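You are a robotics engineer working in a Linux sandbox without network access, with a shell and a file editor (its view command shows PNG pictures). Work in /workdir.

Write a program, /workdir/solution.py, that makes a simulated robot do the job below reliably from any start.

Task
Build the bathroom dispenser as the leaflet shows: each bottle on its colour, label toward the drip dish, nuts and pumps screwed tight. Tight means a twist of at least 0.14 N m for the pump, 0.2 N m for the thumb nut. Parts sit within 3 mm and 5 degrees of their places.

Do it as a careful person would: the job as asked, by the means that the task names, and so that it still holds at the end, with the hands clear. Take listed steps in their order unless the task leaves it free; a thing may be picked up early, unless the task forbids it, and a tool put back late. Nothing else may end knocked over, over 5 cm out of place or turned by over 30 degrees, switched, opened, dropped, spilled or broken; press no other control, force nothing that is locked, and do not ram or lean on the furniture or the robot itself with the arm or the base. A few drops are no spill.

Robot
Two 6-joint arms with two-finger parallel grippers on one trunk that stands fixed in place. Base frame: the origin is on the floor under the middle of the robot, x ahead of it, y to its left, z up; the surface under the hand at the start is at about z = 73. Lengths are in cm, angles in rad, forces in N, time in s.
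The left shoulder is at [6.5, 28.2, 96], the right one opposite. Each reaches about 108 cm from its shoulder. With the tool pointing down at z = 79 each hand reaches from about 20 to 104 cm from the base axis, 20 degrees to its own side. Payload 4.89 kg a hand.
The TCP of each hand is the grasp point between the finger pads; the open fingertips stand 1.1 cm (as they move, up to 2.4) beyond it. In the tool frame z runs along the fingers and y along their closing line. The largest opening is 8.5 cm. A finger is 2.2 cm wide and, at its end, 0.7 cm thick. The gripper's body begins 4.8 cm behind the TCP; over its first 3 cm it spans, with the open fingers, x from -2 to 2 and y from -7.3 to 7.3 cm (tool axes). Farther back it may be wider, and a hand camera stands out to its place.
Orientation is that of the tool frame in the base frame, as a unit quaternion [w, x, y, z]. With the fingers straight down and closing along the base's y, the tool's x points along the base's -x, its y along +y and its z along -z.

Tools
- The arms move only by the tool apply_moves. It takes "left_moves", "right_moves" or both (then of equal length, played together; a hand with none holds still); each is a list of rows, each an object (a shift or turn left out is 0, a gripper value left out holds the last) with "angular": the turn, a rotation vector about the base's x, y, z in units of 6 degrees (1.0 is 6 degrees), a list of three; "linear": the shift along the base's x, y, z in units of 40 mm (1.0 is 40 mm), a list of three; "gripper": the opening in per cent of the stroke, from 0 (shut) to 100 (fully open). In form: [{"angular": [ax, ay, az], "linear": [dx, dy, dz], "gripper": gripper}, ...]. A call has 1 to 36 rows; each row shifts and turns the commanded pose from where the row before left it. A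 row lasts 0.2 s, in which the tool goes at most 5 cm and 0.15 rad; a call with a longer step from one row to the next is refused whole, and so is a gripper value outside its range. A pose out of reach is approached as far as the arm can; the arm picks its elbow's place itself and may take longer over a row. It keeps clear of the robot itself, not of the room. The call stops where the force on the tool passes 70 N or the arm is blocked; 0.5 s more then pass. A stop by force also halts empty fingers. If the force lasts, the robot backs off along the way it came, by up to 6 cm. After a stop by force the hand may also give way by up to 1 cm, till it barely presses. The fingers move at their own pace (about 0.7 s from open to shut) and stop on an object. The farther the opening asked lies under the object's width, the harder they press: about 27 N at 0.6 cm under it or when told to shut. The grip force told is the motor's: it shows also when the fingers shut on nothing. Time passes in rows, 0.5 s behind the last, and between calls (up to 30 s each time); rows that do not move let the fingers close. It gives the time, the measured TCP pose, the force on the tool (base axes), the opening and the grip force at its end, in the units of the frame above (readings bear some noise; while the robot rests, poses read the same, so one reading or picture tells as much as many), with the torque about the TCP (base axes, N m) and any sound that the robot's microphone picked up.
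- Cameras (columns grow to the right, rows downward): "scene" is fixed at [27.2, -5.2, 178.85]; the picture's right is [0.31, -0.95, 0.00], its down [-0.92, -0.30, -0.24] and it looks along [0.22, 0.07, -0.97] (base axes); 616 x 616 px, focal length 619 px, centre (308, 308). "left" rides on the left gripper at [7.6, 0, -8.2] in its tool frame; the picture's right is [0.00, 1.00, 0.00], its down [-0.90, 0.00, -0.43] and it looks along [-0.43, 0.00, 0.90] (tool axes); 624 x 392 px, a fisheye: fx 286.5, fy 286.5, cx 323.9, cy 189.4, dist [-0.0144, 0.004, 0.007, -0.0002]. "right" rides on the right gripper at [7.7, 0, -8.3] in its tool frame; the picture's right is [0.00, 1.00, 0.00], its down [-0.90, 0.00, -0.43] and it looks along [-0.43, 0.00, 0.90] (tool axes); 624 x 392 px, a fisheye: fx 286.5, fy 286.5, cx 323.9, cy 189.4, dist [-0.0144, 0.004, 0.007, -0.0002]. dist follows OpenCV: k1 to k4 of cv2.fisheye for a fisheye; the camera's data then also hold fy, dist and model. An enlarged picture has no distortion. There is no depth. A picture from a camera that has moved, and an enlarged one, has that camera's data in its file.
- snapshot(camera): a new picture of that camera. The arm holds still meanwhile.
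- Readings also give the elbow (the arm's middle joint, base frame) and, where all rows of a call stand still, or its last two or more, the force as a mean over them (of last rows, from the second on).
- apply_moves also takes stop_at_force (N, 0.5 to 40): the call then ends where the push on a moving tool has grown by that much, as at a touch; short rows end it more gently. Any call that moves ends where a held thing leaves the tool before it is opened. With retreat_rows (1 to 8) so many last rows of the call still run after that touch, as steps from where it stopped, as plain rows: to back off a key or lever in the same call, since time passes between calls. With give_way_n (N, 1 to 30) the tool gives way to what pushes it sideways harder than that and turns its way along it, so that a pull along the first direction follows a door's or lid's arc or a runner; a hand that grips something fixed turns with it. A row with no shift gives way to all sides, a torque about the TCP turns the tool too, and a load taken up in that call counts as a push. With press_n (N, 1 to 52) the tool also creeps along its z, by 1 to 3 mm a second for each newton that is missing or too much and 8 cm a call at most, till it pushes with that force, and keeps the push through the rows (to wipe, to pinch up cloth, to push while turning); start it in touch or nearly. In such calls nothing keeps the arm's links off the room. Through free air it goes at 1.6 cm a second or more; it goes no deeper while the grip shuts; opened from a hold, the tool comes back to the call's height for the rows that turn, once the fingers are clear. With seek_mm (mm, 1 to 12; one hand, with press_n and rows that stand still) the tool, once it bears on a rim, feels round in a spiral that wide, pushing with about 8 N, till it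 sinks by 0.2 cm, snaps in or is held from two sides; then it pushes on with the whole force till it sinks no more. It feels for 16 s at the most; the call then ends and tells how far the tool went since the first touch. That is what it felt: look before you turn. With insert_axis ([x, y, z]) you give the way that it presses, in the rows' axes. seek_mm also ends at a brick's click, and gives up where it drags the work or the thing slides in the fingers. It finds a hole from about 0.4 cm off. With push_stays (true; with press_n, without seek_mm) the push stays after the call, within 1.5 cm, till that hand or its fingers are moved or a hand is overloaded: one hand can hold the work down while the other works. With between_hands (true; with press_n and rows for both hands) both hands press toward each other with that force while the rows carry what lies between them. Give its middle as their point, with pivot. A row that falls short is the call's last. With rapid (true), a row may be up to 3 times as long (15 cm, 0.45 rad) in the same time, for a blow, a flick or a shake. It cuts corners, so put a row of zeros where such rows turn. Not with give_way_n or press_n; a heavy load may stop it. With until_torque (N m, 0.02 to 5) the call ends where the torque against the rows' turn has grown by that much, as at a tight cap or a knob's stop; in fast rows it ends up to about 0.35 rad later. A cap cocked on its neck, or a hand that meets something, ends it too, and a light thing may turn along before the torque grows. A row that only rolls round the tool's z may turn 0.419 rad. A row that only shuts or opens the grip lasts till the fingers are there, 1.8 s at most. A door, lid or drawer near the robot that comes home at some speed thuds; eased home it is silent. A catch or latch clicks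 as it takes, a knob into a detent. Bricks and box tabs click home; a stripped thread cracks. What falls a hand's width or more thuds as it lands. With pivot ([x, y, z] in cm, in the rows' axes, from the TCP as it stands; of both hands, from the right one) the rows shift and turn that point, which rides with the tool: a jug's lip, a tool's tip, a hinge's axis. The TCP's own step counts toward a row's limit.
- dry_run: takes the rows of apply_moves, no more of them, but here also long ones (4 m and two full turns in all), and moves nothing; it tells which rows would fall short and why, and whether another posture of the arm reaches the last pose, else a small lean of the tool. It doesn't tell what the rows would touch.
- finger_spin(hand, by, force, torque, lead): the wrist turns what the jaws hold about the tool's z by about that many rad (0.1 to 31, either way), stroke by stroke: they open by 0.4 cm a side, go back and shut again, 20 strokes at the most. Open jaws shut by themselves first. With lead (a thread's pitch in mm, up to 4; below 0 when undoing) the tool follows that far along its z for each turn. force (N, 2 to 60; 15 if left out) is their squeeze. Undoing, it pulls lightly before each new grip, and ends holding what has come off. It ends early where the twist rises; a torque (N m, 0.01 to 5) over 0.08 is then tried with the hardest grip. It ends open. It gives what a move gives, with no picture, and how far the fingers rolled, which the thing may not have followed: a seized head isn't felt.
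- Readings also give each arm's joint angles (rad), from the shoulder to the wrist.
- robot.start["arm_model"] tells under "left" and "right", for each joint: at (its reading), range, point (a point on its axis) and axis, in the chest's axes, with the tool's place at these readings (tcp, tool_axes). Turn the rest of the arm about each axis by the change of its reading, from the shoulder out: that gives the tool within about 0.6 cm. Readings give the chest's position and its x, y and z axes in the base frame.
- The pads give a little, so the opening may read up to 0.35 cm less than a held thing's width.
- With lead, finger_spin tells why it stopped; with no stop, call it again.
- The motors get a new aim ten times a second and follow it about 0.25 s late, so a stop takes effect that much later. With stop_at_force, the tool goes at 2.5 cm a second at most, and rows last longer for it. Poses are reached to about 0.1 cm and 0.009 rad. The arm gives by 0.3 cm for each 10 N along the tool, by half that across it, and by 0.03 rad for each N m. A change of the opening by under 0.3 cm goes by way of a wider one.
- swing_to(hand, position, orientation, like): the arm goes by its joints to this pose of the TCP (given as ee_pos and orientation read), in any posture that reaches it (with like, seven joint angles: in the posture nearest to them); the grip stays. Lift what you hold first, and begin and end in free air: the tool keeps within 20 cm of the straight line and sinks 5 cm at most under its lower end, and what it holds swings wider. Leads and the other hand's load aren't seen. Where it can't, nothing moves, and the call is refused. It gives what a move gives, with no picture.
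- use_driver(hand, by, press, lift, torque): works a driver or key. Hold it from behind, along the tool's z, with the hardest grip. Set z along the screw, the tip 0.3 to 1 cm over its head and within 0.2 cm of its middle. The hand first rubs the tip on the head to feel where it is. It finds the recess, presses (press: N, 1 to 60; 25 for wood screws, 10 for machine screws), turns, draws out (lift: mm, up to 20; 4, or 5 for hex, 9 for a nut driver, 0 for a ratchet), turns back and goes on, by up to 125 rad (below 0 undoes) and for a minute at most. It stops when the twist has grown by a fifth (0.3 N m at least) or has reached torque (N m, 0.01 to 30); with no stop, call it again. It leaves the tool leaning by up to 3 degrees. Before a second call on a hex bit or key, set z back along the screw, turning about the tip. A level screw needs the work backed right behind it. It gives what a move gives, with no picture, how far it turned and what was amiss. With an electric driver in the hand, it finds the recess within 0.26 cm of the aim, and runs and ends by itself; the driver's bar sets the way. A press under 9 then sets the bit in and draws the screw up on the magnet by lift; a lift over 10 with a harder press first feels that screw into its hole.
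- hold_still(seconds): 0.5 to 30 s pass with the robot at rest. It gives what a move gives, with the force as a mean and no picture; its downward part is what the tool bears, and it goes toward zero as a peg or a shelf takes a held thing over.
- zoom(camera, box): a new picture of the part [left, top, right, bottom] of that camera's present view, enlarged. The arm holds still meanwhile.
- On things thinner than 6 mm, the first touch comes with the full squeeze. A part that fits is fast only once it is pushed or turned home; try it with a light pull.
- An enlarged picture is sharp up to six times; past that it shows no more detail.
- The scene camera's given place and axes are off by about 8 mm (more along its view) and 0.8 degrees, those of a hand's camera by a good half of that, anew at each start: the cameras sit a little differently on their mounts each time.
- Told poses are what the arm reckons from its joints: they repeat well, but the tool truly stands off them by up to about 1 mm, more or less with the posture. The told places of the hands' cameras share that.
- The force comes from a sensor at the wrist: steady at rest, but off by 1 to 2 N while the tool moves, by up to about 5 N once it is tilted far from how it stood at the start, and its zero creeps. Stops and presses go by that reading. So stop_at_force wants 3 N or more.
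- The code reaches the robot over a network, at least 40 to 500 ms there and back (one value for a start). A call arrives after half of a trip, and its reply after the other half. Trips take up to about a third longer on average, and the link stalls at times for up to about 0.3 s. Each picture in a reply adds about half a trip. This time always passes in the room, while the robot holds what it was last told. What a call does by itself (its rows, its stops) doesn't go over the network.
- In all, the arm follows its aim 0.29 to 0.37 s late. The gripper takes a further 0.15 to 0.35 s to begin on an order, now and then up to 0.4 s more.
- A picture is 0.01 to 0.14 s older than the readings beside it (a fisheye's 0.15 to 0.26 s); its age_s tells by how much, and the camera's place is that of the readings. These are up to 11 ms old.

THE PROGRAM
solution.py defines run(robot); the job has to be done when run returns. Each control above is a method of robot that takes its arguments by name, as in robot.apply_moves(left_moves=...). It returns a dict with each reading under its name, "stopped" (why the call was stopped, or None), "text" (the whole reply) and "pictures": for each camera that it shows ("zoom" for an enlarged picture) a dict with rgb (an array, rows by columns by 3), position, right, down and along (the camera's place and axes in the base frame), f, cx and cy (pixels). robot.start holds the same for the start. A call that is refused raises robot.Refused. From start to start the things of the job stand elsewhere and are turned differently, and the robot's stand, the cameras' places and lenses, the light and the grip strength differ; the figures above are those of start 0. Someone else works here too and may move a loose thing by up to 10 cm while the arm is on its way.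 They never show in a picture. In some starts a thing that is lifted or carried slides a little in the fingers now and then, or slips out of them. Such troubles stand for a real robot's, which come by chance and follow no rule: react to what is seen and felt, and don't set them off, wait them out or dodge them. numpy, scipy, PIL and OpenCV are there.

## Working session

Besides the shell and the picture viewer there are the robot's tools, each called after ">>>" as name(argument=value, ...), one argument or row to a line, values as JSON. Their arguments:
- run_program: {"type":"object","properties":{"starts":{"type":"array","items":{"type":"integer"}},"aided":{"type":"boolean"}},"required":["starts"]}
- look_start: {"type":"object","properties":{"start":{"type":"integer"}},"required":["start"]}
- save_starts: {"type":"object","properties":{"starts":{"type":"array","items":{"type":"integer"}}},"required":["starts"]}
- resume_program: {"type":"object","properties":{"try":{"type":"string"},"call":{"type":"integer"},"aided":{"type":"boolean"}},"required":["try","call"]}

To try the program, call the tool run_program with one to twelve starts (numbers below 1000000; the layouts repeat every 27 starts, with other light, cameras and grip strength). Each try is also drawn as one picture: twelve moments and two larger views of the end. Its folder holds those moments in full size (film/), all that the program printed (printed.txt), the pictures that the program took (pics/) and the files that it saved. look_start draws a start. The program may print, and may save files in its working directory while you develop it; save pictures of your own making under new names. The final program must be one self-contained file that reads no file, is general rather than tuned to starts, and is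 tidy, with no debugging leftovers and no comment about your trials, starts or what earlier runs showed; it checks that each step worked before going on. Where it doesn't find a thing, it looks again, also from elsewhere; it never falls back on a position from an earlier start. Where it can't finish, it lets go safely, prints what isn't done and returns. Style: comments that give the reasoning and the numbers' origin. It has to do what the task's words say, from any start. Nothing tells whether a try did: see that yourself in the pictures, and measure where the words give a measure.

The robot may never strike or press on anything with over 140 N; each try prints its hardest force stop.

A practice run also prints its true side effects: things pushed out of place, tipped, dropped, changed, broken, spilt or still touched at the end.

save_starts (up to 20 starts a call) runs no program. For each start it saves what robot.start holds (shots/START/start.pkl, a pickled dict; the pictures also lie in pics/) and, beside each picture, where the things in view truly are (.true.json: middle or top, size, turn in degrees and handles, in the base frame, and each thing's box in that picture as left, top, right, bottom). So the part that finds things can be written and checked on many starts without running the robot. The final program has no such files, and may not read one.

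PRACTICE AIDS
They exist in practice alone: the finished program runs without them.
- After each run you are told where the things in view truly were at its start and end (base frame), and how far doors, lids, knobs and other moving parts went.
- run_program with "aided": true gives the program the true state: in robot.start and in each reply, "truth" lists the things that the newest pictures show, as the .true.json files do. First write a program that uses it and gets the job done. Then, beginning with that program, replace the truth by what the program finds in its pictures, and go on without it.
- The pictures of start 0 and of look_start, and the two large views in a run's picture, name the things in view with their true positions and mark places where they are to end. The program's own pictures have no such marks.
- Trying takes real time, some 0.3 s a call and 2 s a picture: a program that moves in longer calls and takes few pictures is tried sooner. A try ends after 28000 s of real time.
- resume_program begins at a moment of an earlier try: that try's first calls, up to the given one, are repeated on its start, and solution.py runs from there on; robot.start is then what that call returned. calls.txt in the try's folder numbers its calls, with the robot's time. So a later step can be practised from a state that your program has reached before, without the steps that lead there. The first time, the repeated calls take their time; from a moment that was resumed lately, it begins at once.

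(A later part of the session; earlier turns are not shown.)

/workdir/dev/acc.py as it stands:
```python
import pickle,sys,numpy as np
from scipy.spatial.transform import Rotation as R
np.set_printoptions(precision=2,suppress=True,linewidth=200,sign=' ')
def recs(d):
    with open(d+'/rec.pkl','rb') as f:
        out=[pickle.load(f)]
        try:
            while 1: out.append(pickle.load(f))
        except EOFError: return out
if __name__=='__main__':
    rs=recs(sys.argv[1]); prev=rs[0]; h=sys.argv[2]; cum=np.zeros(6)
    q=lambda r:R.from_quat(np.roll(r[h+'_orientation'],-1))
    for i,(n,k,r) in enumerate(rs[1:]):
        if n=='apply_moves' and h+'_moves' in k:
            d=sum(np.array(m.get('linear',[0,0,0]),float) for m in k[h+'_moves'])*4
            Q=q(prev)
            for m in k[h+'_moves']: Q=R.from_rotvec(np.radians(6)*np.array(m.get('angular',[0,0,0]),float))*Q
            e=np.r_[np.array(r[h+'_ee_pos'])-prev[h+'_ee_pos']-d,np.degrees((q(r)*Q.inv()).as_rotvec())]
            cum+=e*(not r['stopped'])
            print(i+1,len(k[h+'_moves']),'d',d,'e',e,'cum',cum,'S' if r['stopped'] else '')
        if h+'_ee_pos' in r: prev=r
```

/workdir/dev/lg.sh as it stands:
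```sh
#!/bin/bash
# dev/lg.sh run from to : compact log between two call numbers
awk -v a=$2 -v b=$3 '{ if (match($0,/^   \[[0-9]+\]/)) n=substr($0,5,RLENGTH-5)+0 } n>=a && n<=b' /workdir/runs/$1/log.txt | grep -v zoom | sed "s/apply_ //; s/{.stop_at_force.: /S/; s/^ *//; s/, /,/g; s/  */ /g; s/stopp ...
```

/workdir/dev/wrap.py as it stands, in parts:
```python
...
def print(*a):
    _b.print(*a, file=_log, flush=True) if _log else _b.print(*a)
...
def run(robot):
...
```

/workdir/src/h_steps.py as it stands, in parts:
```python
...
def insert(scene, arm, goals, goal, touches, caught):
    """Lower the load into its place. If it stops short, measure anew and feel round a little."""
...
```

>>> run_program(
  starts=[3,6,9,10,12,14,18,20,24,26],
  aided=true,
)

```text
start 3: the program ran to its end; ended at 263 s after 113 calls; force stops 0; side effects: disp conditioner on the floor; picture: runs/024_start3/film.png
truly, at the start (base frame, cm): shampoo bottle middle [75.3, 19.6, 79.4], turned -142.0 degrees; conditioner bottle middle [52.2, 28.0, 79.4], turned 59.0 degrees; shower gel bottle middle [49.8, 42.3, 79.4], turned 7.0 degrees; teak sleeve middle [65.0, -14.5, 79.0], turned 90.0 degrees; teak sleeve middle [72.0, -14.5, 79.0], turned 90.0 degrees; drip dish middle [81.7, 33.1, 73.9], turned 123.0 degrees; lock bar middle [47.0, 6.0, 74.6], turned -90.0 degrees; thumb nut middle [82.5, -27.0, 74.0], turned -40.0 degrees; thumb nut middle [50.4, -15.9, 74.0], turned -93.0 degrees; pump middle [45.2, -21.0, 74.4], turned -28.0 degrees; pump middle [60.4, -15.5, 75.1], turned -57.0 degrees; pump middle [45.2, -15.6, 75.1], turned -160.0 degrees; block battery middle [63.5, -41.5, 73.9], turned -90.0 degrees; fuse middle [72.5, -41.5, 74.1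], turned -90.0 degrees; dispenser base middle [61.0, 6.0, 80.2], turned -90.0 degrees; teak surround middle [68.5, -53.8, 74.3], turned 0.0 degrees
truly, at the end (base frame, cm): shampoo bottle middle [75.3, 19.6, 79.4], turned -142.0 degrees; conditioner bottle middle [-26.0, 26.9, 2.3], turned -107.0 degrees; shower gel bottle middle [49.8, 42.3, 79.4], turned 7.0 degrees; teak sleeve middle [65.0, -14.5, 79.0], turned 90.0 degrees; teak sleeve middle [72.0, -14.5, 79.0], turned 90.0 degrees; drip dish middle [57.5, 6.0, 75.9], turned 90.0 degrees; lock bar middle [47.0, 6.0, 74.6], turned -90.0 degrees; thumb nut middle [82.5, -27.0, 74.0], turned -40.0 degrees; thumb nut middle [50.4, -15.9, 74.0], turned -93.0 degrees; pump middle [45.2, -21.0, 74.4], turned -28.0 degrees; pump middle [60.4, -15.5, 75.1], turned -57.0 degrees; pump middle [45.2, -15.6, 75.1], turned -160.0 degrees; flask handle middle [58.5, 53.8, 78.8], turned -90.0 degrees; steel lid middle [48.0, 54.5, 75.3], turned -90.0 degrees; block battery middle [63.5, -41.5, 73.9], turned -90.0 degrees; fuse middle [72.5, -41.5, 74.1], turned -90.0 degrees
real 355 cpu 42 mem 476 Not done, since no bottle is to be found: the bottles, the sleeves, the lock bar, the thum

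start 6: the program ran to its end; ended at 334 s after 146 calls; force stops 0; side effects: none; picture: runs/024_start6/film.png
truly, at the start (base frame, cm): shampoo bottle middle [70.9, 30.3, 79.4], turned -172.0 degrees; conditioner bottle middle [74.4, 20.7, 79.4], turned -72.0 degrees; shower gel bottle middle [56.7, 14.7, 79.4], turned 23.0 degrees; teak sleeve middle [70.0, -29.5, 79.0], turned 90.0 degrees; teak sleeve middle [77.0, -29.5, 79.0], turned 90.0 degrees; drip dish middle [71.6, 11.7, 73.9], turned -161.0 degrees; lock bar middle [52.0, -9.0, 74.6], turned -90.0 degrees; thumb nut middle [47.3, -31.1, 74.0], turned 5.0 degrees; thumb nut middle [64.9, -32.1, 74.0], turned 33.0 degrees; pump middle [53.8, -27.9, 75.1], turned 44.0 degrees; pump middle [80.5, -14.1, 75.1], turned -106.0 degrees; pump middle [83.2, -40.0, 75.1], turned 151.0 degrees; flask handle middle [63.5, 38.8, 78.8], turned -90.0 degrees; steel lid middle [53.0, 39.5, 75.3], turned -90.0 degrees; dispenser base middle [66.0, -9.0, 80.2], turned -90.0 degrees; pour button middle [52.5, 49.0, 74.1], turned -90.0 degrees
truly, at the end (base frame, cm): shampoo bottle middle [70.9, 30.3, 79.4], turned -172.0 degrees; conditioner bottle middle [73.6, 22.0, 79.4], turned -92.0 degrees; shower gel bottle middle [50.8, 21.3, 79.4], turned 8.0 degrees; teak sleeve middle [70.0, -29.5, 79.0], turned 90.0 degrees; teak sleeve middle [77.0, -29.5, 79.0], turned 90.0 degrees; drip dish middle [62.5, -9.0, 75.9], turned 90.0 degrees; lock bar middle [52.0, -9.0, 74.6], turned -90.0 degrees; thumb nut middle [47.3, -31.1, 74.0], turned 5.0 degrees; thumb nut middle [64.9, -32.1, 74.0], turned 33.0 degrees; pump middle [53.8, -27.9, 75.1], turned 44.0 degrees; pump middle [80.5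, -14.1, 75.1], turned -106.0 degrees; pump middle [83.2, -40.0, 75.1], turned 151.0 degrees; flask handle middle [63.5, 38.8, 78.8], turned -90.0 degrees; steel lid middle [53.0, 39.5, 75.3], turned -90.0 degrees; block battery middle [68.5, -56.5, 73.9], turned -90.0 degrees; fuse middle [77.5, -56.5, 74.1], turned -90.0 degrees
real 479 cpu 102 mem 502 Not done, since no bottle is to be found: the bottles, the sleeves, the lock bar, the thum

start 9: the program ran to its end; ended at 1116 s after 426 calls; force stops 0; side effects: none; picture: runs/024_start9/film.png
truly, at the start (base frame, cm): shampoo bottle middle [48.0, 24.6, 79.4], turned 7.0 degrees; conditioner bottle middle [40.1, 31.7, 79.4], turned -135.0 degrees; shower gel bottle middle [53.9, 40.7, 79.4], turned 74.0 degrees; teak sleeve middle [60.0, -19.5, 79.0], turned 90.0 degrees; teak sleeve middle [67.0, -19.5, 79.0], turned 90.0 degrees; drip dish middle [64.8, 24.8, 73.9], turned -41.0 degrees; lock bar middle [42.0, 1.0, 74.6], turned -90.0 degrees; thumb nut middle [52.7, -20.9, 74.0], turned 0.0 degrees; thumb nut middle [39.2, 18.2, 74.0], turned 39.0 degrees; pump middle [38.1, -29.4, 75.1], turned -145.0 degrees; pump middle [38.3, -17.4, 75.1], turned 139.0 degrees; pump middle [75.0, -27.5, 75.1], turned 6.0 degrees; block battery middle [58.5, -46.5, 73.9], turned -90.0 degrees; leaflet middle [86.7, 5.0, 86.3], turned -94.0 degrees; fuse middle [67.5, -46.5, 74.1], turned -90.0 degrees; dispenser base middle [56.0, 1.0, 80.2], turned -90.0 degrees
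truly, at the end (base frame, cm): shampoo bottle middle [58.6, 7.0, 81.4], turned -91.0 degrees; conditioner bottle middle [58.6, 1.0, 81.4], turned -91.0 degrees; shower gel bottle middle [58.6, -5.0, 81.4], turned -91.0 degrees; teak sleeve middle [58.6, 12.6, 80.2], turned 117.0 degrees; teak sleeve middle [58.6, -10.5, 80.2], turned 119.0 degrees; drip dish middle [52.4, 1.1, 75.9], turned -90.0 degrees; lock bar middle [58.6, 1.0, 85.9], turned -90.0 degrees; thumb nut middle [58.6, -10.6, 87.3], turned -62.0 degrees; thumb nut middle [58.6, 12.6, 87.3], turned 28.0 degrees; pump middle [57.7, 7.0, 84.2], turned -91.0 degrees; pump middle [57.7, 1.1, 84.2], turned -94.0 degrees; pump middle [57.7, -4.9, 84.2], turned -97.0 degrees; flask handle middle [53.5, 48.8, 78.8], turned -90.0 degrees; steel lid middle [43.0, 49.5, 75.3], turned -90.0 degrees; block battery middle [58.5, -46.5, 73.9], turned -90.0 degrees; fuse middle [67.5, -46.5, 74.1], turned -90.0 degrees
real 1566 cpu 72 mem 478 The dispenser is built.

start 10: the program ran to its end; ended at 278 s after 122 calls; force stops 0; side effects: none; picture: runs/024_start10/film.png
truly, at the start (base frame, cm): shampoo bottle middle [72.8, 7.8, 79.4], turned 132.0 degrees; conditioner bottle middle [49.8, 15.3, 79.4], turned -87.0 degrees; shower gel bottle middle [57.2, 19.2, 79.4], turned 22.0 degrees; teak sleeve middle [65.0, -24.5, 79.0], turned 90.0 degrees; teak sleeve middle [72.0, -24.5, 79.0], turned 90.0 degrees; drip dish middle [78.6, 30.1, 73.9], turned -175.0 degrees; lock bar middle [47.0, -4.0, 74.6], turned -90.0 degrees; thumb nut middle [48.4, -25.9, 74.0], turned 179.0 degrees; thumb nut middle [72.7, -29.4, 74.0], turned 145.0 degrees; pump middle [71.9, -14.9, 73.8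], turned -27.0 degrees; pump middle [72.7, -6.1, 75.1], turned 32.0 degrees; pump middle [73.0, -35.2, 74.6], turned 18.0 degrees; dispenser base middle [61.0, -4.0, 80.2], turned -90.0 degrees; block battery middle [63.5, -51.5, 73.9], turned -90.0 degrees; fuse middle [72.5, -51.5, 74.1], turned -90.0 degrees; flask handle middle [58.5, 43.8, 78.8], turned -90.0 degrees
truly, at the end (base frame, cm): shampoo bottle middle [72.8, 7.8, 79.4], turned 132.0 degrees; conditioner bottle middle [49.8, 15.3, 79.4], turned -87.0 degrees; shower gel bottle middle [57.2, 19.2, 79.4], turned 22.0 degrees; teak sleeve middle [65.0, -24.5, 79.0], turned 90.0 degrees; teak sleeve middle [72.0, -24.5, 79.0], turned 90.0 degrees; drip dish middle [57.5, -3.9, 75.9], turned 90.0 degrees; lock bar middle [47.0, -4.0, 74.6], turned -90.0 degrees; thumb nut middle [48.4, -25.9, 74.0], turned 179.0 degrees; thumb nut middle [72.7, -29.4, 74.0], turned 145.0 degrees; pump middle [71.9, -14.9, 73.8], turned -27.0 degrees; pump middle [72.7, -6.1, 75.1], turned 32.0 degrees; pump middle [73.0, -35.2, 74.6], turned 18.0 degrees; flask handle middle [58.5, 43.8, 78.8], turned -90.0 degrees; steel lid middle [48.0, 44.5, 75.3], turned -90.0 degrees; block battery middle [63.5, -51.5, 73.9], turned -90.0 degrees; fuse middle [72.5, -51.5, 74.1], turned -90.0 degrees
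real 465 cpu 53 mem 478 Not done, since no bottle is to be found: the bottles, the sleeves, the lock bar, the thum

start 12: the program ran to its end; ended at 1431 s after 497 calls; force stops 0; side effects: none; picture: runs/024_start12/film.png
truly, at the start (base frame, cm): shampoo bottle middle [55.8, 21.7, 79.4], turned 153.0 degrees; conditioner bottle middle [45.5, 13.4, 79.4], turned -106.0 degrees; shower gel bottle middle [44.6, 29.4, 79.4], turned -29.0 degrees; teak sleeve middle [60.0, -24.5, 79.0], turned 90.0 degrees; teak sleeve middle [67.0, -24.5, 79.0], turned 90.0 degrees; drip dish middle [69.5, 36.2, 73.9], turned 148.0 degrees; lock bar middle [42.0, -4.0, 74.6], turned -90.0 degrees; thumb nut middle [69.2, -6.2, 74.0], turned -106.0 degrees; thumb nut middle [49.4, -23.0, 74.0], turned -35.0 degrees; pump middle [36.5, -26.4, 75.1], turned -156.0 degrees; pump middle [49.8, -23.2, 74.4], turned 122.0 degrees; pump middle [70.0, -15.7, 75.1], turned -118.0 degrees; fuse middle [67.5, -51.5, 74.1], turned -90.0 degrees; block battery middle [58.5, -51.5, 73.9], turned -90.0 degrees; flask handle middle [53.5, 43.8, 78.8], turned -90.0 degrees; teak surround middle [63.5, -63.8, 74.3], turned 0.0 degrees
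truly, at the end (base frame, cm): shampoo bottle middle [58.5, 2.0, 81.4], turned -92.0 degrees; conditioner bottle middle [58.5, -4.0, 81.4], turned -92.0 degrees; shower gel bottle middle [58.5, -10.0, 81.4], turned -91.0 degrees; teak sleeve middle [58.6, 7.6, 80.2], turned 131.0 degrees; teak sleeve middle [58.6, -15.6, 80.2], turned 152.0 degrees; drip dish middle [52.4, -4.0, 75.9], turned 90.0 degrees; lock bar middle [58.6, -3.9, 85.9], turned -90.0 degrees; thumb nut middle [58.5, 7.6, 87.3], turned -84.0 degrees; thumb nut middle [58.5, -15.6, 87.3], turned -48.0 degrees; pump middle [57.7, -3.9, 84.2], turned -94.0 degrees; pump middle [57.7, 2.1, 84.2], turned -96.0 degrees; pump middle [57.7, -9.9, 84.2], turned -96.0 degrees; flask handle middle [53.5, 43.8, 78.8], turned -90.0 degrees; steel lid middle [43.0, 44.5, 75.3], turned -90.0 degrees; block battery middle [58.5, -51.5, 73.9], turned -90.0 degrees; fuse middle [67.5, -51.5, 74.1], turned -90.0 degrees
real 2019 cpu 150 mem 477 The dispenser is built.

start 14: the program ran to its end; ended at 517 s after 269 calls; force stops 0; side effects: none; picture: runs/024_start14/film.png
truly, at the start (base frame, cm): shampoo bottle middle [52.1, 22.9, 79.4], turned -88.0 degrees; conditioner bottle middle [55.6, 15.5, 79.4], turned -24.0 degrees; shower gel bottle middle [55.2, 29.8, 79.4], turned -77.0 degrees; teak sleeve middle [65.0, -24.5, 79.0], turned 90.0 degrees; teak sleeve middle [72.0, -24.5, 79.0], turned 90.0 degrees; drip dish middle [86.4, 26.0, 73.9], turned 115.0 degrees; lock bar middle [47.0, -4.0, 74.6], turned -90.0 degrees; thumb nut middle [43.2, 15.3, 74.0], turned 88.0 degrees; thumb nut middle [74.9, -16.7, 74.0], turned 83.0 degrees; pump middle [44.8, -37.6,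 75.4], turned 87.0 degrees; pump middle [50.1, -22.3, 75.1], turned -43.0 degrees; pump middle [72.7, -6.0, 74.6], turned 134.0 degrees; dispenser base middle [61.0, -4.0, 80.2], turned -90.0 degrees; block battery middle [63.5, -51.5, 73.9], turned -90.0 degrees; fuse middle [72.5, -51.5, 74.1], turned -90.0 degrees; flask handle middle [58.5, 43.8, 78.8], turned -90.0 degrees
truly, at the end (base frame, cm): shampoo bottle middle [52.1, 22.9, 79.4], turned -88.0 degrees; conditioner bottle middle [55.6, 15.5, 79.4], turned -24.0 degrees; shower gel bottle middle [63.6, -10.0, 81.4], turned -91.0 degrees; teak sleeve middle [65.0, -24.5, 79.0], turned 90.0 degrees; teak sleeve middle [72.0, -24.5, 79.0], turned 90.0 degrees; drip dish middle [57.5, -4.0, 75.9], turned 90.0 degrees; lock bar middle [47.0, -4.0, 74.6], turned -90.0 degrees; thumb nut middle [43.2, 15.3, 74.0], turned 88.0 degrees; thumb nut middle [74.9, -16.7, 74.0], turned 83.0 degrees; pump middle [44.8, -37.6, 75.4], turned 87.0 degrees; pump middle [50.1, -22.3, 75.1], turned -43.0 degrees; pump middle [72.7, -6.0, 74.6], turned 134.0 degrees; flask handle middle [58.5, 43.8, 78.8], turned -90.0 degrees; steel lid middle [48.0, 44.5, 75.3], turned -90.0 degrees; block battery middle [63.5, -51.5, 73.9], turned -90.0 degrees; fuse middle [72.5, -51.5, 74.1], turned -90.0 degrees
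real 767 cpu 83 mem 475 Not done, since things have moved: the bottles, the sleeves, the lock bar, the thumb nuts,

start 18: the program ran to its end; ended at 1479 s after 533 calls; force stops 0; side effects: none; picture: runs/024_start18/film.png
truly, at the start (base frame, cm): shampoo bottle middle [63.4, 20.1, 79.4], turned 160.0 degrees; conditioner bottle middle [72.7, 35.8, 79.4], turned -101.0 degrees; shower gel bottle middle [71.7, 26.1, 79.4], turned 52.0 degrees; teak sleeve middle [75.0, -19.5, 79.0], turned 90.0 degrees; teak sleeve middle [82.0, -19.5, 79.0], turned 90.0 degrees; drip dish middle [83.4, 11.6, 73.9], turned 89.0 degrees; lock bar middle [57.0, 1.0, 74.6], turned -90.0 degrees; thumb nut middle [93.7, -22.6, 74.0], turned -128.0 degrees; thumb nut middle [50.4, -3.7, 74.0], turned 19.0 degrees; pump middle [71.7, -19.5, 74.8], turned -172.0 degrees; pump middle [63.3, -19.2, 74.4], turned -64.0 degrees; pump middle [51.5, -27.5, 75.1], turned 91.0 degrees; block battery middle [73.5, -46.5, 73.9], turned -90.0 degrees; flask handle middle [68.5, 48.8, 78.8], turned -90.0 degrees; fuse middle [82.5, -46.5, 74.1], turned -90.0 degrees; steel lid middle [58.0, 49.5, 75.3], turned -90.0 degrees
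truly, at the end (base frame, cm): shampoo bottle middle [73.6, 7.0, 81.4], turned -91.0 degrees; conditioner bottle middle [73.6, 1.0, 81.4], turned -91.0 degrees; shower gel bottle middle [73.6, -5.0, 81.4], turned -91.0 degrees; teak sleeve middle [73.6, 12.6, 80.2], turned 118.0 degrees; teak sleeve middle [73.5, -10.5, 80.2], turned 137.0 degrees; drip dish middle [67.5, 1.0, 75.9], turned 90.0 degrees; lock bar middle [73.5, 1.1, 85.9], turned -90.0 degrees; thumb nut middle [73.6, -10.6, 87.3], turned -133.0 degrees; thumb nut middle [73.6, 12.6, 87.3], turned 11.0 degrees; pump middle [72.9, 7.5, 84.2], turned -125.0 degrees; pump middle [72.7, 1.1, 84.2], turned -92.0 degrees; pump middle [72.7, -4.9, 84.2], turned -91.0 degrees; flask handle middle [68.5, 48.8, 78.8], turned -90.0 degrees; steel lid middle [58.0, 49.5, 75.3], turned -90.0 degrees; block battery middle [73.5, -46.5, 73.9], turned -90.0 degrees; fuse middle [82.5, -46.5, 74.1], turned -90.0 degrees
real 2065 cpu 214 mem 475 The dispenser is built.

start 20: the program ran to its end; ended at 1250 s after 449 calls; force stops 0; side effects: none; picture: runs/024_start20/film.png
truly, at the start (base frame, cm): shampoo bottle middle [71.2, 30.5, 79.4], turned -95.0 degrees; conditioner bottle middle [83.9, 21.4, 79.4], turned -21.0 degrees; shower gel bottle middle [56.6, 29.1, 79.4], turned 6.0 degrees; teak sleeve middle [75.0, -9.5, 79.0], turned 90.0 degrees; teak sleeve middle [82.0, -9.5, 79.0], turned 90.0 degrees; drip dish middle [81.1, 49.5, 73.9], turned -109.0 degrees; lock bar middle [57.0, 11.0, 74.6], turned -90.0 degrees; thumb nut middle [81.9, 0.6, 74.0], turned -71.0 degrees; thumb nut middle [93.8, -7.2, 74.0], turned -156.0 degrees; pump middle [59.8, -18.0, 80.2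], turned 2.0 degrees; pump middle [54.6, -9.9, 75.1], turned 7.0 degrees; pump middle [79.6, -26.2, 75.1], turned 161.0 degrees; dispenser base middle [71.0, 11.0, 80.2], turned -90.0 degrees; block battery middle [73.5, -36.5, 73.9], turned -90.0 degrees; flask handle middle [68.5, 58.8, 78.8], turned -90.0 degrees; steel lid middle [58.0, 59.5, 75.3], turned -90.0 degrees
truly, at the end (base frame, cm): shampoo bottle middle [73.5, 17.0, 81.4], turned -92.0 degrees; conditioner bottle middle [73.5, 11.0, 81.4], turned -92.0 degrees; shower gel bottle middle [73.5, 5.0, 81.4], turned -89.0 degrees; teak sleeve middle [73.5, 22.6, 80.2], turned 76.0 degrees; teak sleeve middle [73.5, -0.6, 80.2], turned 120.0 degrees; drip dish middle [67.5, 11.0, 75.9], turned 90.0 degrees; lock bar middle [73.5, 11.0, 85.9], turned -90.0 degrees; thumb nut middle [73.6, 22.6, 87.3], turned 91.0 degrees; thumb nut middle [73.5, -0.6, 87.3], turned 170.0 degrees; pump middle [72.7, 17.0, 84.2], turned -91.0 degrees; pump middle [72.7, 11.3, 84.2], turned -110.0 degrees; pump middle [79.6, -26.2, 75.1], turned 161.0 degrees; flask handle middle [68.5, 58.8, 78.8], turned -90.0 degrees; steel lid middle [58.0, 59.5, 75.3], turned -90.0 degrees; block battery middle [73.5, -36.5, 73.9], turned -90.0 degrees; fuse middle [82.5, -36.5, 74.1], turned -90.0 degrees
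real 1788 cpu 110 mem 519 Not done, since there is no way to take hold of the pump: the pumps.

start 24: the program ran to its end; ended at 212 s after 104 calls; force stops 0; side effects: none; picture: runs/024_start24/film.png
truly, at the start (base frame, cm): shampoo bottle middle [48.9, 28.2, 79.4], turned 117.0 degrees; conditioner bottle middle [79.9, 18.2, 79.4], turned 10.0 degrees; shower gel bottle middle [58.9, 26.9, 79.4], turned -102.0 degrees; teak sleeve middle [70.0, -19.5, 79.0], turned 90.0 degrees; teak sleeve middle [77.0, -19.5, 79.0], turned 90.0 degrees; drip dish middle [70.5, 27.3, 73.9], turned -107.0 degrees; lock bar middle [52.0, 1.0, 74.6], turned -90.0 degrees; thumb nut middle [61.8, -17.2, 74.0], turned 1.0 degrees; thumb nut middle [80.7, -1.7, 74.0], turned 99.0 degrees; pump middle [65.2, -33.1, 80.1], turned 29.0 degrees; pump middle [46.6, -32.4, 74.9], turned 23.0 degrees; pump middle [50.6, -23.4, 75.1], turned -62.0 degrees; flask handle middle [63.5, 48.8, 78.8], turned -90.0 degrees; block battery middle [68.5, -46.5, 73.9], turned -90.0 degrees; steel lid middle [53.0, 49.5, 75.3], turned -90.0 degrees; fuse middle [77.5, -46.5, 74.1], turned -90.0 degrees
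truly, at the end (base frame, cm): shampoo bottle middle [48.9, 28.2, 79.4], turned 117.0 degrees; conditioner bottle middle [79.9, 18.2, 79.4], turned 10.0 degrees; shower gel bottle middle [58.9, 26.9, 79.4], turned -102.0 degrees; teak sleeve middle [70.0, -19.5, 79.0], turned 90.0 degrees; teak sleeve middle [77.0, -19.5, 79.0], turned 90.0 degrees; drip dish middle [58.8, 1.5, 74.8], turned 90.0 degrees; lock bar middle [51.9, 1.0, 74.6], turned -90.0 degrees; thumb nut middle [61.8, -17.2, 74.0], turned 1.0 degrees; thumb nut middle [80.7, -1.7, 74.0], turned 99.0 degrees; pump middle [65.2, -33.1, 80.1], turned 29.0 degrees; pump middle [46.6, -32.4, 74.9], turned 23.0 degrees; pump middle [50.6, -23.4, 75.1], turned -62.0 degrees; flask handle middle [63.5, 48.8, 78.8], turned -90.0 degrees; steel lid middle [53.0, 49.5, 75.3], turned -90.0 degrees; block battery middle [68.5, -46.5, 73.9], turned -90.0 degrees; fuse middle [77.5, -46.5, 74.1], turned -90.0 degrees
real 384 cpu 39 mem 478 Not done, since no dish is to be found: the drip dish, the bottles, the sleeves, the lock

start 26: the program ran to its end; ended at 1633 s after 517 calls; force stops 0; side effects: none; picture: runs/024_start26/film.png
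truly, at the start (base frame, cm): shampoo bottle middle [53.3, 14.5, 79.4], turned 92.0 degrees; conditioner bottle middle [62.6, 32.6, 79.4], turned -86.0 degrees; shower gel bottle middle [71.2, 34.2, 79.4], turned 50.0 degrees; teak sleeve middle [70.0, -24.5, 79.0], turned 90.0 degrees; teak sleeve middle [77.0, -24.5, 79.0], turned 90.0 degrees; drip dish middle [67.6, 20.8, 73.9], turned -25.0 degrees; lock bar middle [52.0, -4.0, 74.6], turned -90.0 degrees; thumb nut middle [47.6, -33.2, 74.0], turned -168.0 degrees; thumb nut middle [95.3, -20.3, 74.0], turned 2.0 degrees; pump middle [64.7, -26.4, 74.6], turned 145.0 degrees; pump middle [64.1, -37.2, 80.1], turned -111.0 degrees; pump middle [58.0, -26.0, 75.1], turned -14.0 degrees; flask handle middle [63.5, 43.8, 78.8], turned -90.0 degrees; steel lid middle [53.0, 44.5, 75.3], turned -90.0 degrees; dispenser base middle [66.0, -4.0, 80.2], turned -90.0 degrees; block battery middle [68.5, -51.5, 73.9], turned -90.0 degrees
truly, at the end (base frame, cm): shampoo bottle middle [68.5, 2.0, 81.4], turned -92.0 degrees; conditioner bottle middle [68.5, -4.0, 81.4], turned -90.0 degrees; shower gel bottle middle [68.5, -9.9, 81.4], turned -90.0 degrees; teak sleeve middle [68.5, -15.6, 80.2], turned 136.0 degrees; teak sleeve middle [68.6, 7.6, 80.2], turned 135.0 degrees; drip dish middle [62.4, -4.0, 75.9], turned -90.0 degrees; lock bar middle [68.5, -4.0, 85.9], turned -90.0 degrees; thumb nut middle [68.5, -15.6, 87.3], turned -173.0 degrees; thumb nut middle [68.6, 7.6, 87.3], turned -49.0 degrees; pump middle [64.7, -26.4, 74.6], turned 145.0 degrees; pump middle [67.7, 2.3, 84.2], turned -111.0 degrees; pump middle [51.8, -23.8, 75.1], turned -54.0 degrees; flask handle middle [63.5, 43.8, 78.8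], turned -90.0 degrees; steel lid middle [53.0, 44.5, 75.3], turned -90.0 degrees; block battery middle [68.5, -51.5, 73.9], turned -90.0 degrees; fuse middle [77.5, -51.5, 74.1], turned -90.0 degrees
real 2412 cpu 458 mem 526 Not done, since the right arm has no clear way: the pumps.
```

```bash
cd /workdir && cat > dev/ev.sh <<'EOF'
#!/bin/bash
# dev/ev.sh run... : the events of runs, one line each
for r in "$@"; do echo "== $r"; grep -v "^   " /workdir/runs/$r/log.txt | cut -c1-110 | grep -v " sits " | tr '\n' '|' | sed 's/The //g; s/STATE /@/g; s/! Trying again, since /!/g; s/; lifting it to try again.//g; s/ did not go home//g; s/ degrees//g; s/ N m//g; s/ holds//g'; echo; done
EOF
chmod +x dev/ev.sh; dev/ev.sh 024_start{3,6,9,10,12,14,18,20,24,26}; sort -k3 -n /tmp/mem.log | head -1
```

```text
== 024_start3
@survey 43 {'bottle': 1}|@dish 60|Not done, since no bottle is to be found: the bottles, the sleeves, the lock bar, the thumb nuts, the pumps.|
== 024_start6
@survey 43 {'bottle': 2, 'sleeve': 1, 'pump': 1, 'nut': 1}|!things have moved.|@dish 70|Not done, since no bottle is to be found: the bottles, the sleeves, the lock bar, the thumb nuts, the pumps.|
== 024_start9
@survey 43 {}|@dish 60|@bottle 81|@bottle 103|@bottle 121|@sleeve 138|@sleeve 154|@bar 170|nut 0.29.|@nut 209|nut 0.34.|@nut 248|pump 0.24 after 542.|@pump 303|pump 0.26 after 539.|@pump 363|pump 0.24 after 541.|@pump 425|dispenser is built.|
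== 024_start10
@survey 43 {'bottle': 1, 'pump': 1}|@dish 69|Not done, since no bottle is to be found: the bottles, the sleeves, the lock bar, the thumb nuts, the pumps.|
== 024_start12
@survey 43 {'pump': 2}|@dish 92|@bottle 110|!the bottle is not where it was.|@bottle 139|@bottle 160|@sleeve 178|@sleeve 194|@bar 211|nut 0.40.|@nut 249|nut 0.36.|@nut 315|pump 0.25 after 541.|@pump 371|pump 0.25 after 541.|@pump 433|pump 0.25 after 541.|@pump 496|dispenser is built.|
== 024_start14
@survey 43 {'bottle': 2, 'pump': 1}|!things have moved.|!the fingers missed the dish.|@dish 103|!the bottle does not sit right.|!things have moved.|!the bottle does not sit right.|!things have moved.|!the bottle does not sit right.|!things have moved.|!the bottle does not sit right.|!the bottle does not sit right.|!the bottle does not sit right.|Not done, since things have moved: the bottles, the sleeves, the lock bar, the thumb nuts, the pumps.|
== 024_start18
@survey 43 {}|@dish 60|@bottle 78|!the bottle does not sit right.|@bottle 113|@bottle 134|@sleeve 151|@sleeve 167|@bar 183|nut 0.30.|@nut 234|nut 0.29.|@nut 282|!things have moved.|pump 0.25 after 571.|@pump 404|pump 0.24 after 539.|@pump 452|pump 0.23 after 535.|@pump 532|dispenser is built.|
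== 024_start20
@survey 43 {'pump': 1}|@dish 69|@bottle 85|@bottle 104|@bottle 124|!things have moved.|@sleeve 142|@sleeve 159|@bar 175|nut 0.30.|@nut 225|nut 0.39.|@nut 278|pump 0.23 after 535.|@pump 338|pump 0.24 after 544.|@pump 404|Not done, since there is no way to take hold of the pump: the pumps.|
== 024_start24
@survey 43 {}|!the left arm was stopped in row 30 (left hand): the held thing left the tool.|!the dish has left the fingers.|Not done, since no dish is to be found: the drip dish, the bottles, the sleeves, the lock bar, the thumb nuts,|
== 024_start26
@survey 43 {'pump': 1}|@dish 94|!the left arm was stopped in row 20 (left hand): the held thing left the tool.|!the bottle has left the fingers.|!the left arm was stopped in row 11 (left hand): the held thing left the tool.|!the bottle has left the fingers.|@bottle 203|@bottle 225|@bottle 246|!things have moved.|@sleeve 265|@sleeve 281|@bar 299|nut 0.31.|@nut 353|nut 0.40.|@nut 419|pump 0.25 after 545.|@pump 484|!the right arm fell short.|!the right arm has no clear way.|!the right arm has no clear way.|!the right arm has no clear way.|!the right arm has no clear way.|!the right arm has no clear way.|!the right arm has no clear way.|!the right arm has no clear way.|!the right arm has no clear way.|Not done, since the right arm has no clear way: the pumps.|
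bash: line 114: setsid: command not found
```

```bash
cd /workdir && python3 - <<'EOF'
import sys; sys.path.insert(0,'dev')
from acc import *
rs=recs('runs/024_start3'); last=None
for i,(n,k,r) in enumerate(rs[1:]):
    for t in r.get('truth',[]):
        if t['name'].startswith('cond') and (t['centre'],t['yaw'])!=last: last=(t['centre'],t['yaw']); print(i+1,r.get('clock'),t['centre'],t['yaw'],t['tilt'])
EOF
dev/lg.sh 024_start3 44 66 130 | grep -v "^fit"
```

```text
1 1.5 [52.2, 28.0, 79.4] 59.0 0
52 129.9 [-26.0, 26.9, 2.3] -107.0 90
[44] 111s r n15 p[52.57,-24.25,110.48] F[1.1,-0.6,1.1] Tz0.06 op8.51/0.1 
[45] 114s l n13 p[81.91,33.1,83.13] F[-0.4,0.0,0.3] Tz0.0 op5.44/0.1 
[47] 117s l n3 p[81.86,33.16,79.62] F[0.0,0.5,0.5] Tz0.0 op5.44/0.1 
[48] 119s l n8 S7.0} p[81.87,33.14,76.12] F[-0.2,-0.1,0.1] Tz0.0 op5.44/0.0 
[49] 121s l n1 p[81.85,33.13,76.12] F[-0.5,0.5,0.9] Tz0.0 op3.58/20.7 
[50] 123s l n4 S25} p[81.82,33.1,77.62] F[0.0,-0.4,-1.0] Tz-0.02 op3.58/20.2 
[51] 124s l n1 p[81.82,33.1,78.11] F[0.0,0.1,-1.0] Tz-0.02 op3.58/20.8 
[52] 130s l n24 p[57.62,6.05,81.13] F[-0.1,-0.1,-1.0] Tz-0.02 op3.58/21.2 heard: thud
[55] 133s l n3 p[57.48,6.02,81.1] F[-0.4,-0.1,-0.7] Tz-0.01 op3.58/20.9 
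[56] 136s l n13 S7.0} p[57.51,6.02,78.13] F[0.4,-0.2,0.7] Tz-0.01 op3.58/21.2 STOP13
[57] 138s l n1 p[57.51,6.03,78.12] F[0.2,-0.3,-0.1] Tz0.0 op4.54/0.1 
[58] 140s l n7 p[57.54,6.14,85.1] F[0.2,0.1,-0.4] Tz-0.01 op4.54/0.1 
The dish sits 0.1 mm and 0.4 degrees off its place.
STATE dish 60
[61] 145s l n11 p[56.07,20.9,104.45] F[-0.8,0.0,0.3] Tz-0.03 op8.51/0.0 
[63] 148s l n9 p[78.12,21.04,104.5] F[-1.5,0.1,0.4] Tz-0.05 op8.51/0.0 
[65] 151s l n9 p[78.14,43.03,104.4] F[-0.8,-0.1,0.5] Tz-0.02 op8.51/0.1 
```

```bash
cd /workdir && wc -l src/*.py && ls dev runs | head -150
```

```text
# NOTES (dev only)
Leaflet: 1 base 2 dish 3 bottles 4 sleeves 5 bar 6 nuts 7 pumps; top view shows spouts toward the dish. Pockets left->right: green, cream, orange.
27 layouts saved in shots/N (dev/m.py prints truth). Base at x 56..71,y -9..16; bar (-14,0), sleeves (+4/+11,-20.5), rack (-1,-30.5), leaflet ~(+32,-4), flask handle (-2.5,+47.8). Table z=73.
Pumps lie (head down 10 deg), or hang upright on rack edge (5,7,8,15,16,20,22,24,26), or are in the table gap (1: tilt150, 5: tilt127). Scene camera varies a lot -> use hand cameras.
apply_moves returns no pictures; zoom = 624x624 pinhole with same axes as camera. Hand camera error up to 1.2 cm along view -> self-calibrate on base (gives 0.2 mm consistency).
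Dims: base 12x27x2, pockets x=2.6 pitch 6 outer 2.68 inner 2.54 top 3.3, patch 2.0; dish frame x=-3.5 outer 2.18x8.88 w .19 top 2.7; posts (2.6,+-11.6) r .38 top 14.4
bottle half 2.3 shoulder 10.4 neck r1.2 top 12.8 ri .87; label on truth -y face. pump: collar r1.62 z0..1.8, stem .45, head r1.18 z3.2..4.4, spout z4.05 len3.35, tip -8.85 r.26
nut r1.3 h1.4, r2 1.04, r3 .9 at 1.75; sleeve r.875 ri.56 h10.5; board 12x4x.75; rack 22x4x9.4 holes r.4 pitch 7.5; bar holes R1.35 r.47
Gripper: tip 1.1 open, 2.25 at 3.4cm, 2.4 shut; pad 3.75 long; finger outer = op/2+1.25; knuckle +-7.3 open(z-3.3..-9.2), 6.6 at 3.4, 6.1 shut; box x-5.3 z-7.8..-12.2; camera x6.3..9.7 z-7.9..-11.6
   226 src/a_geometry.py
   134 src/b_models.py
   192 src/c_fit.py
   249 src/d_arm.py
   282 src/e_find.py
   386 src/f_scene.py
   163 src/g_plan.py
   279 src/h_steps.py
   143 src/i_screw.py
    63 src/z_run.py
  2117 total
dev:
acc.py
build.py
dims.py
dims2.py
dv.py
e1.py
e2.py
e3.py
e4.py
ed.py
ev.sh
ld.py
lg.sh
lib0.py
m.py
m0.png
m1.png
m2.png
mont.py
mount0.npy
o1.py
o2.py
o3.py
pumpyaw.py
replay.py
s1.py
s2.py
s3.py
s4.py
showfit.py
v.png
v2.png
wrap.py
zs.py

runs:
001_start0
004_start0
005_start0
006_start0
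007_start0
008_start0
009_start0
010_start0
011_start0
012_start0
013_start0
014_start0
015_start0
015_start1
015_start8
016_start1
016_start22
017_start0
017_start2
018_start0
018_start2
019_start2
020_start2
021_start2
022_start0
022_start1
022_start5
022_start8
023_start0
024_start10
024_start12
024_start14
024_start18
024_start20
024_start24
024_start26
024_start3
024_start6
024_start9
```

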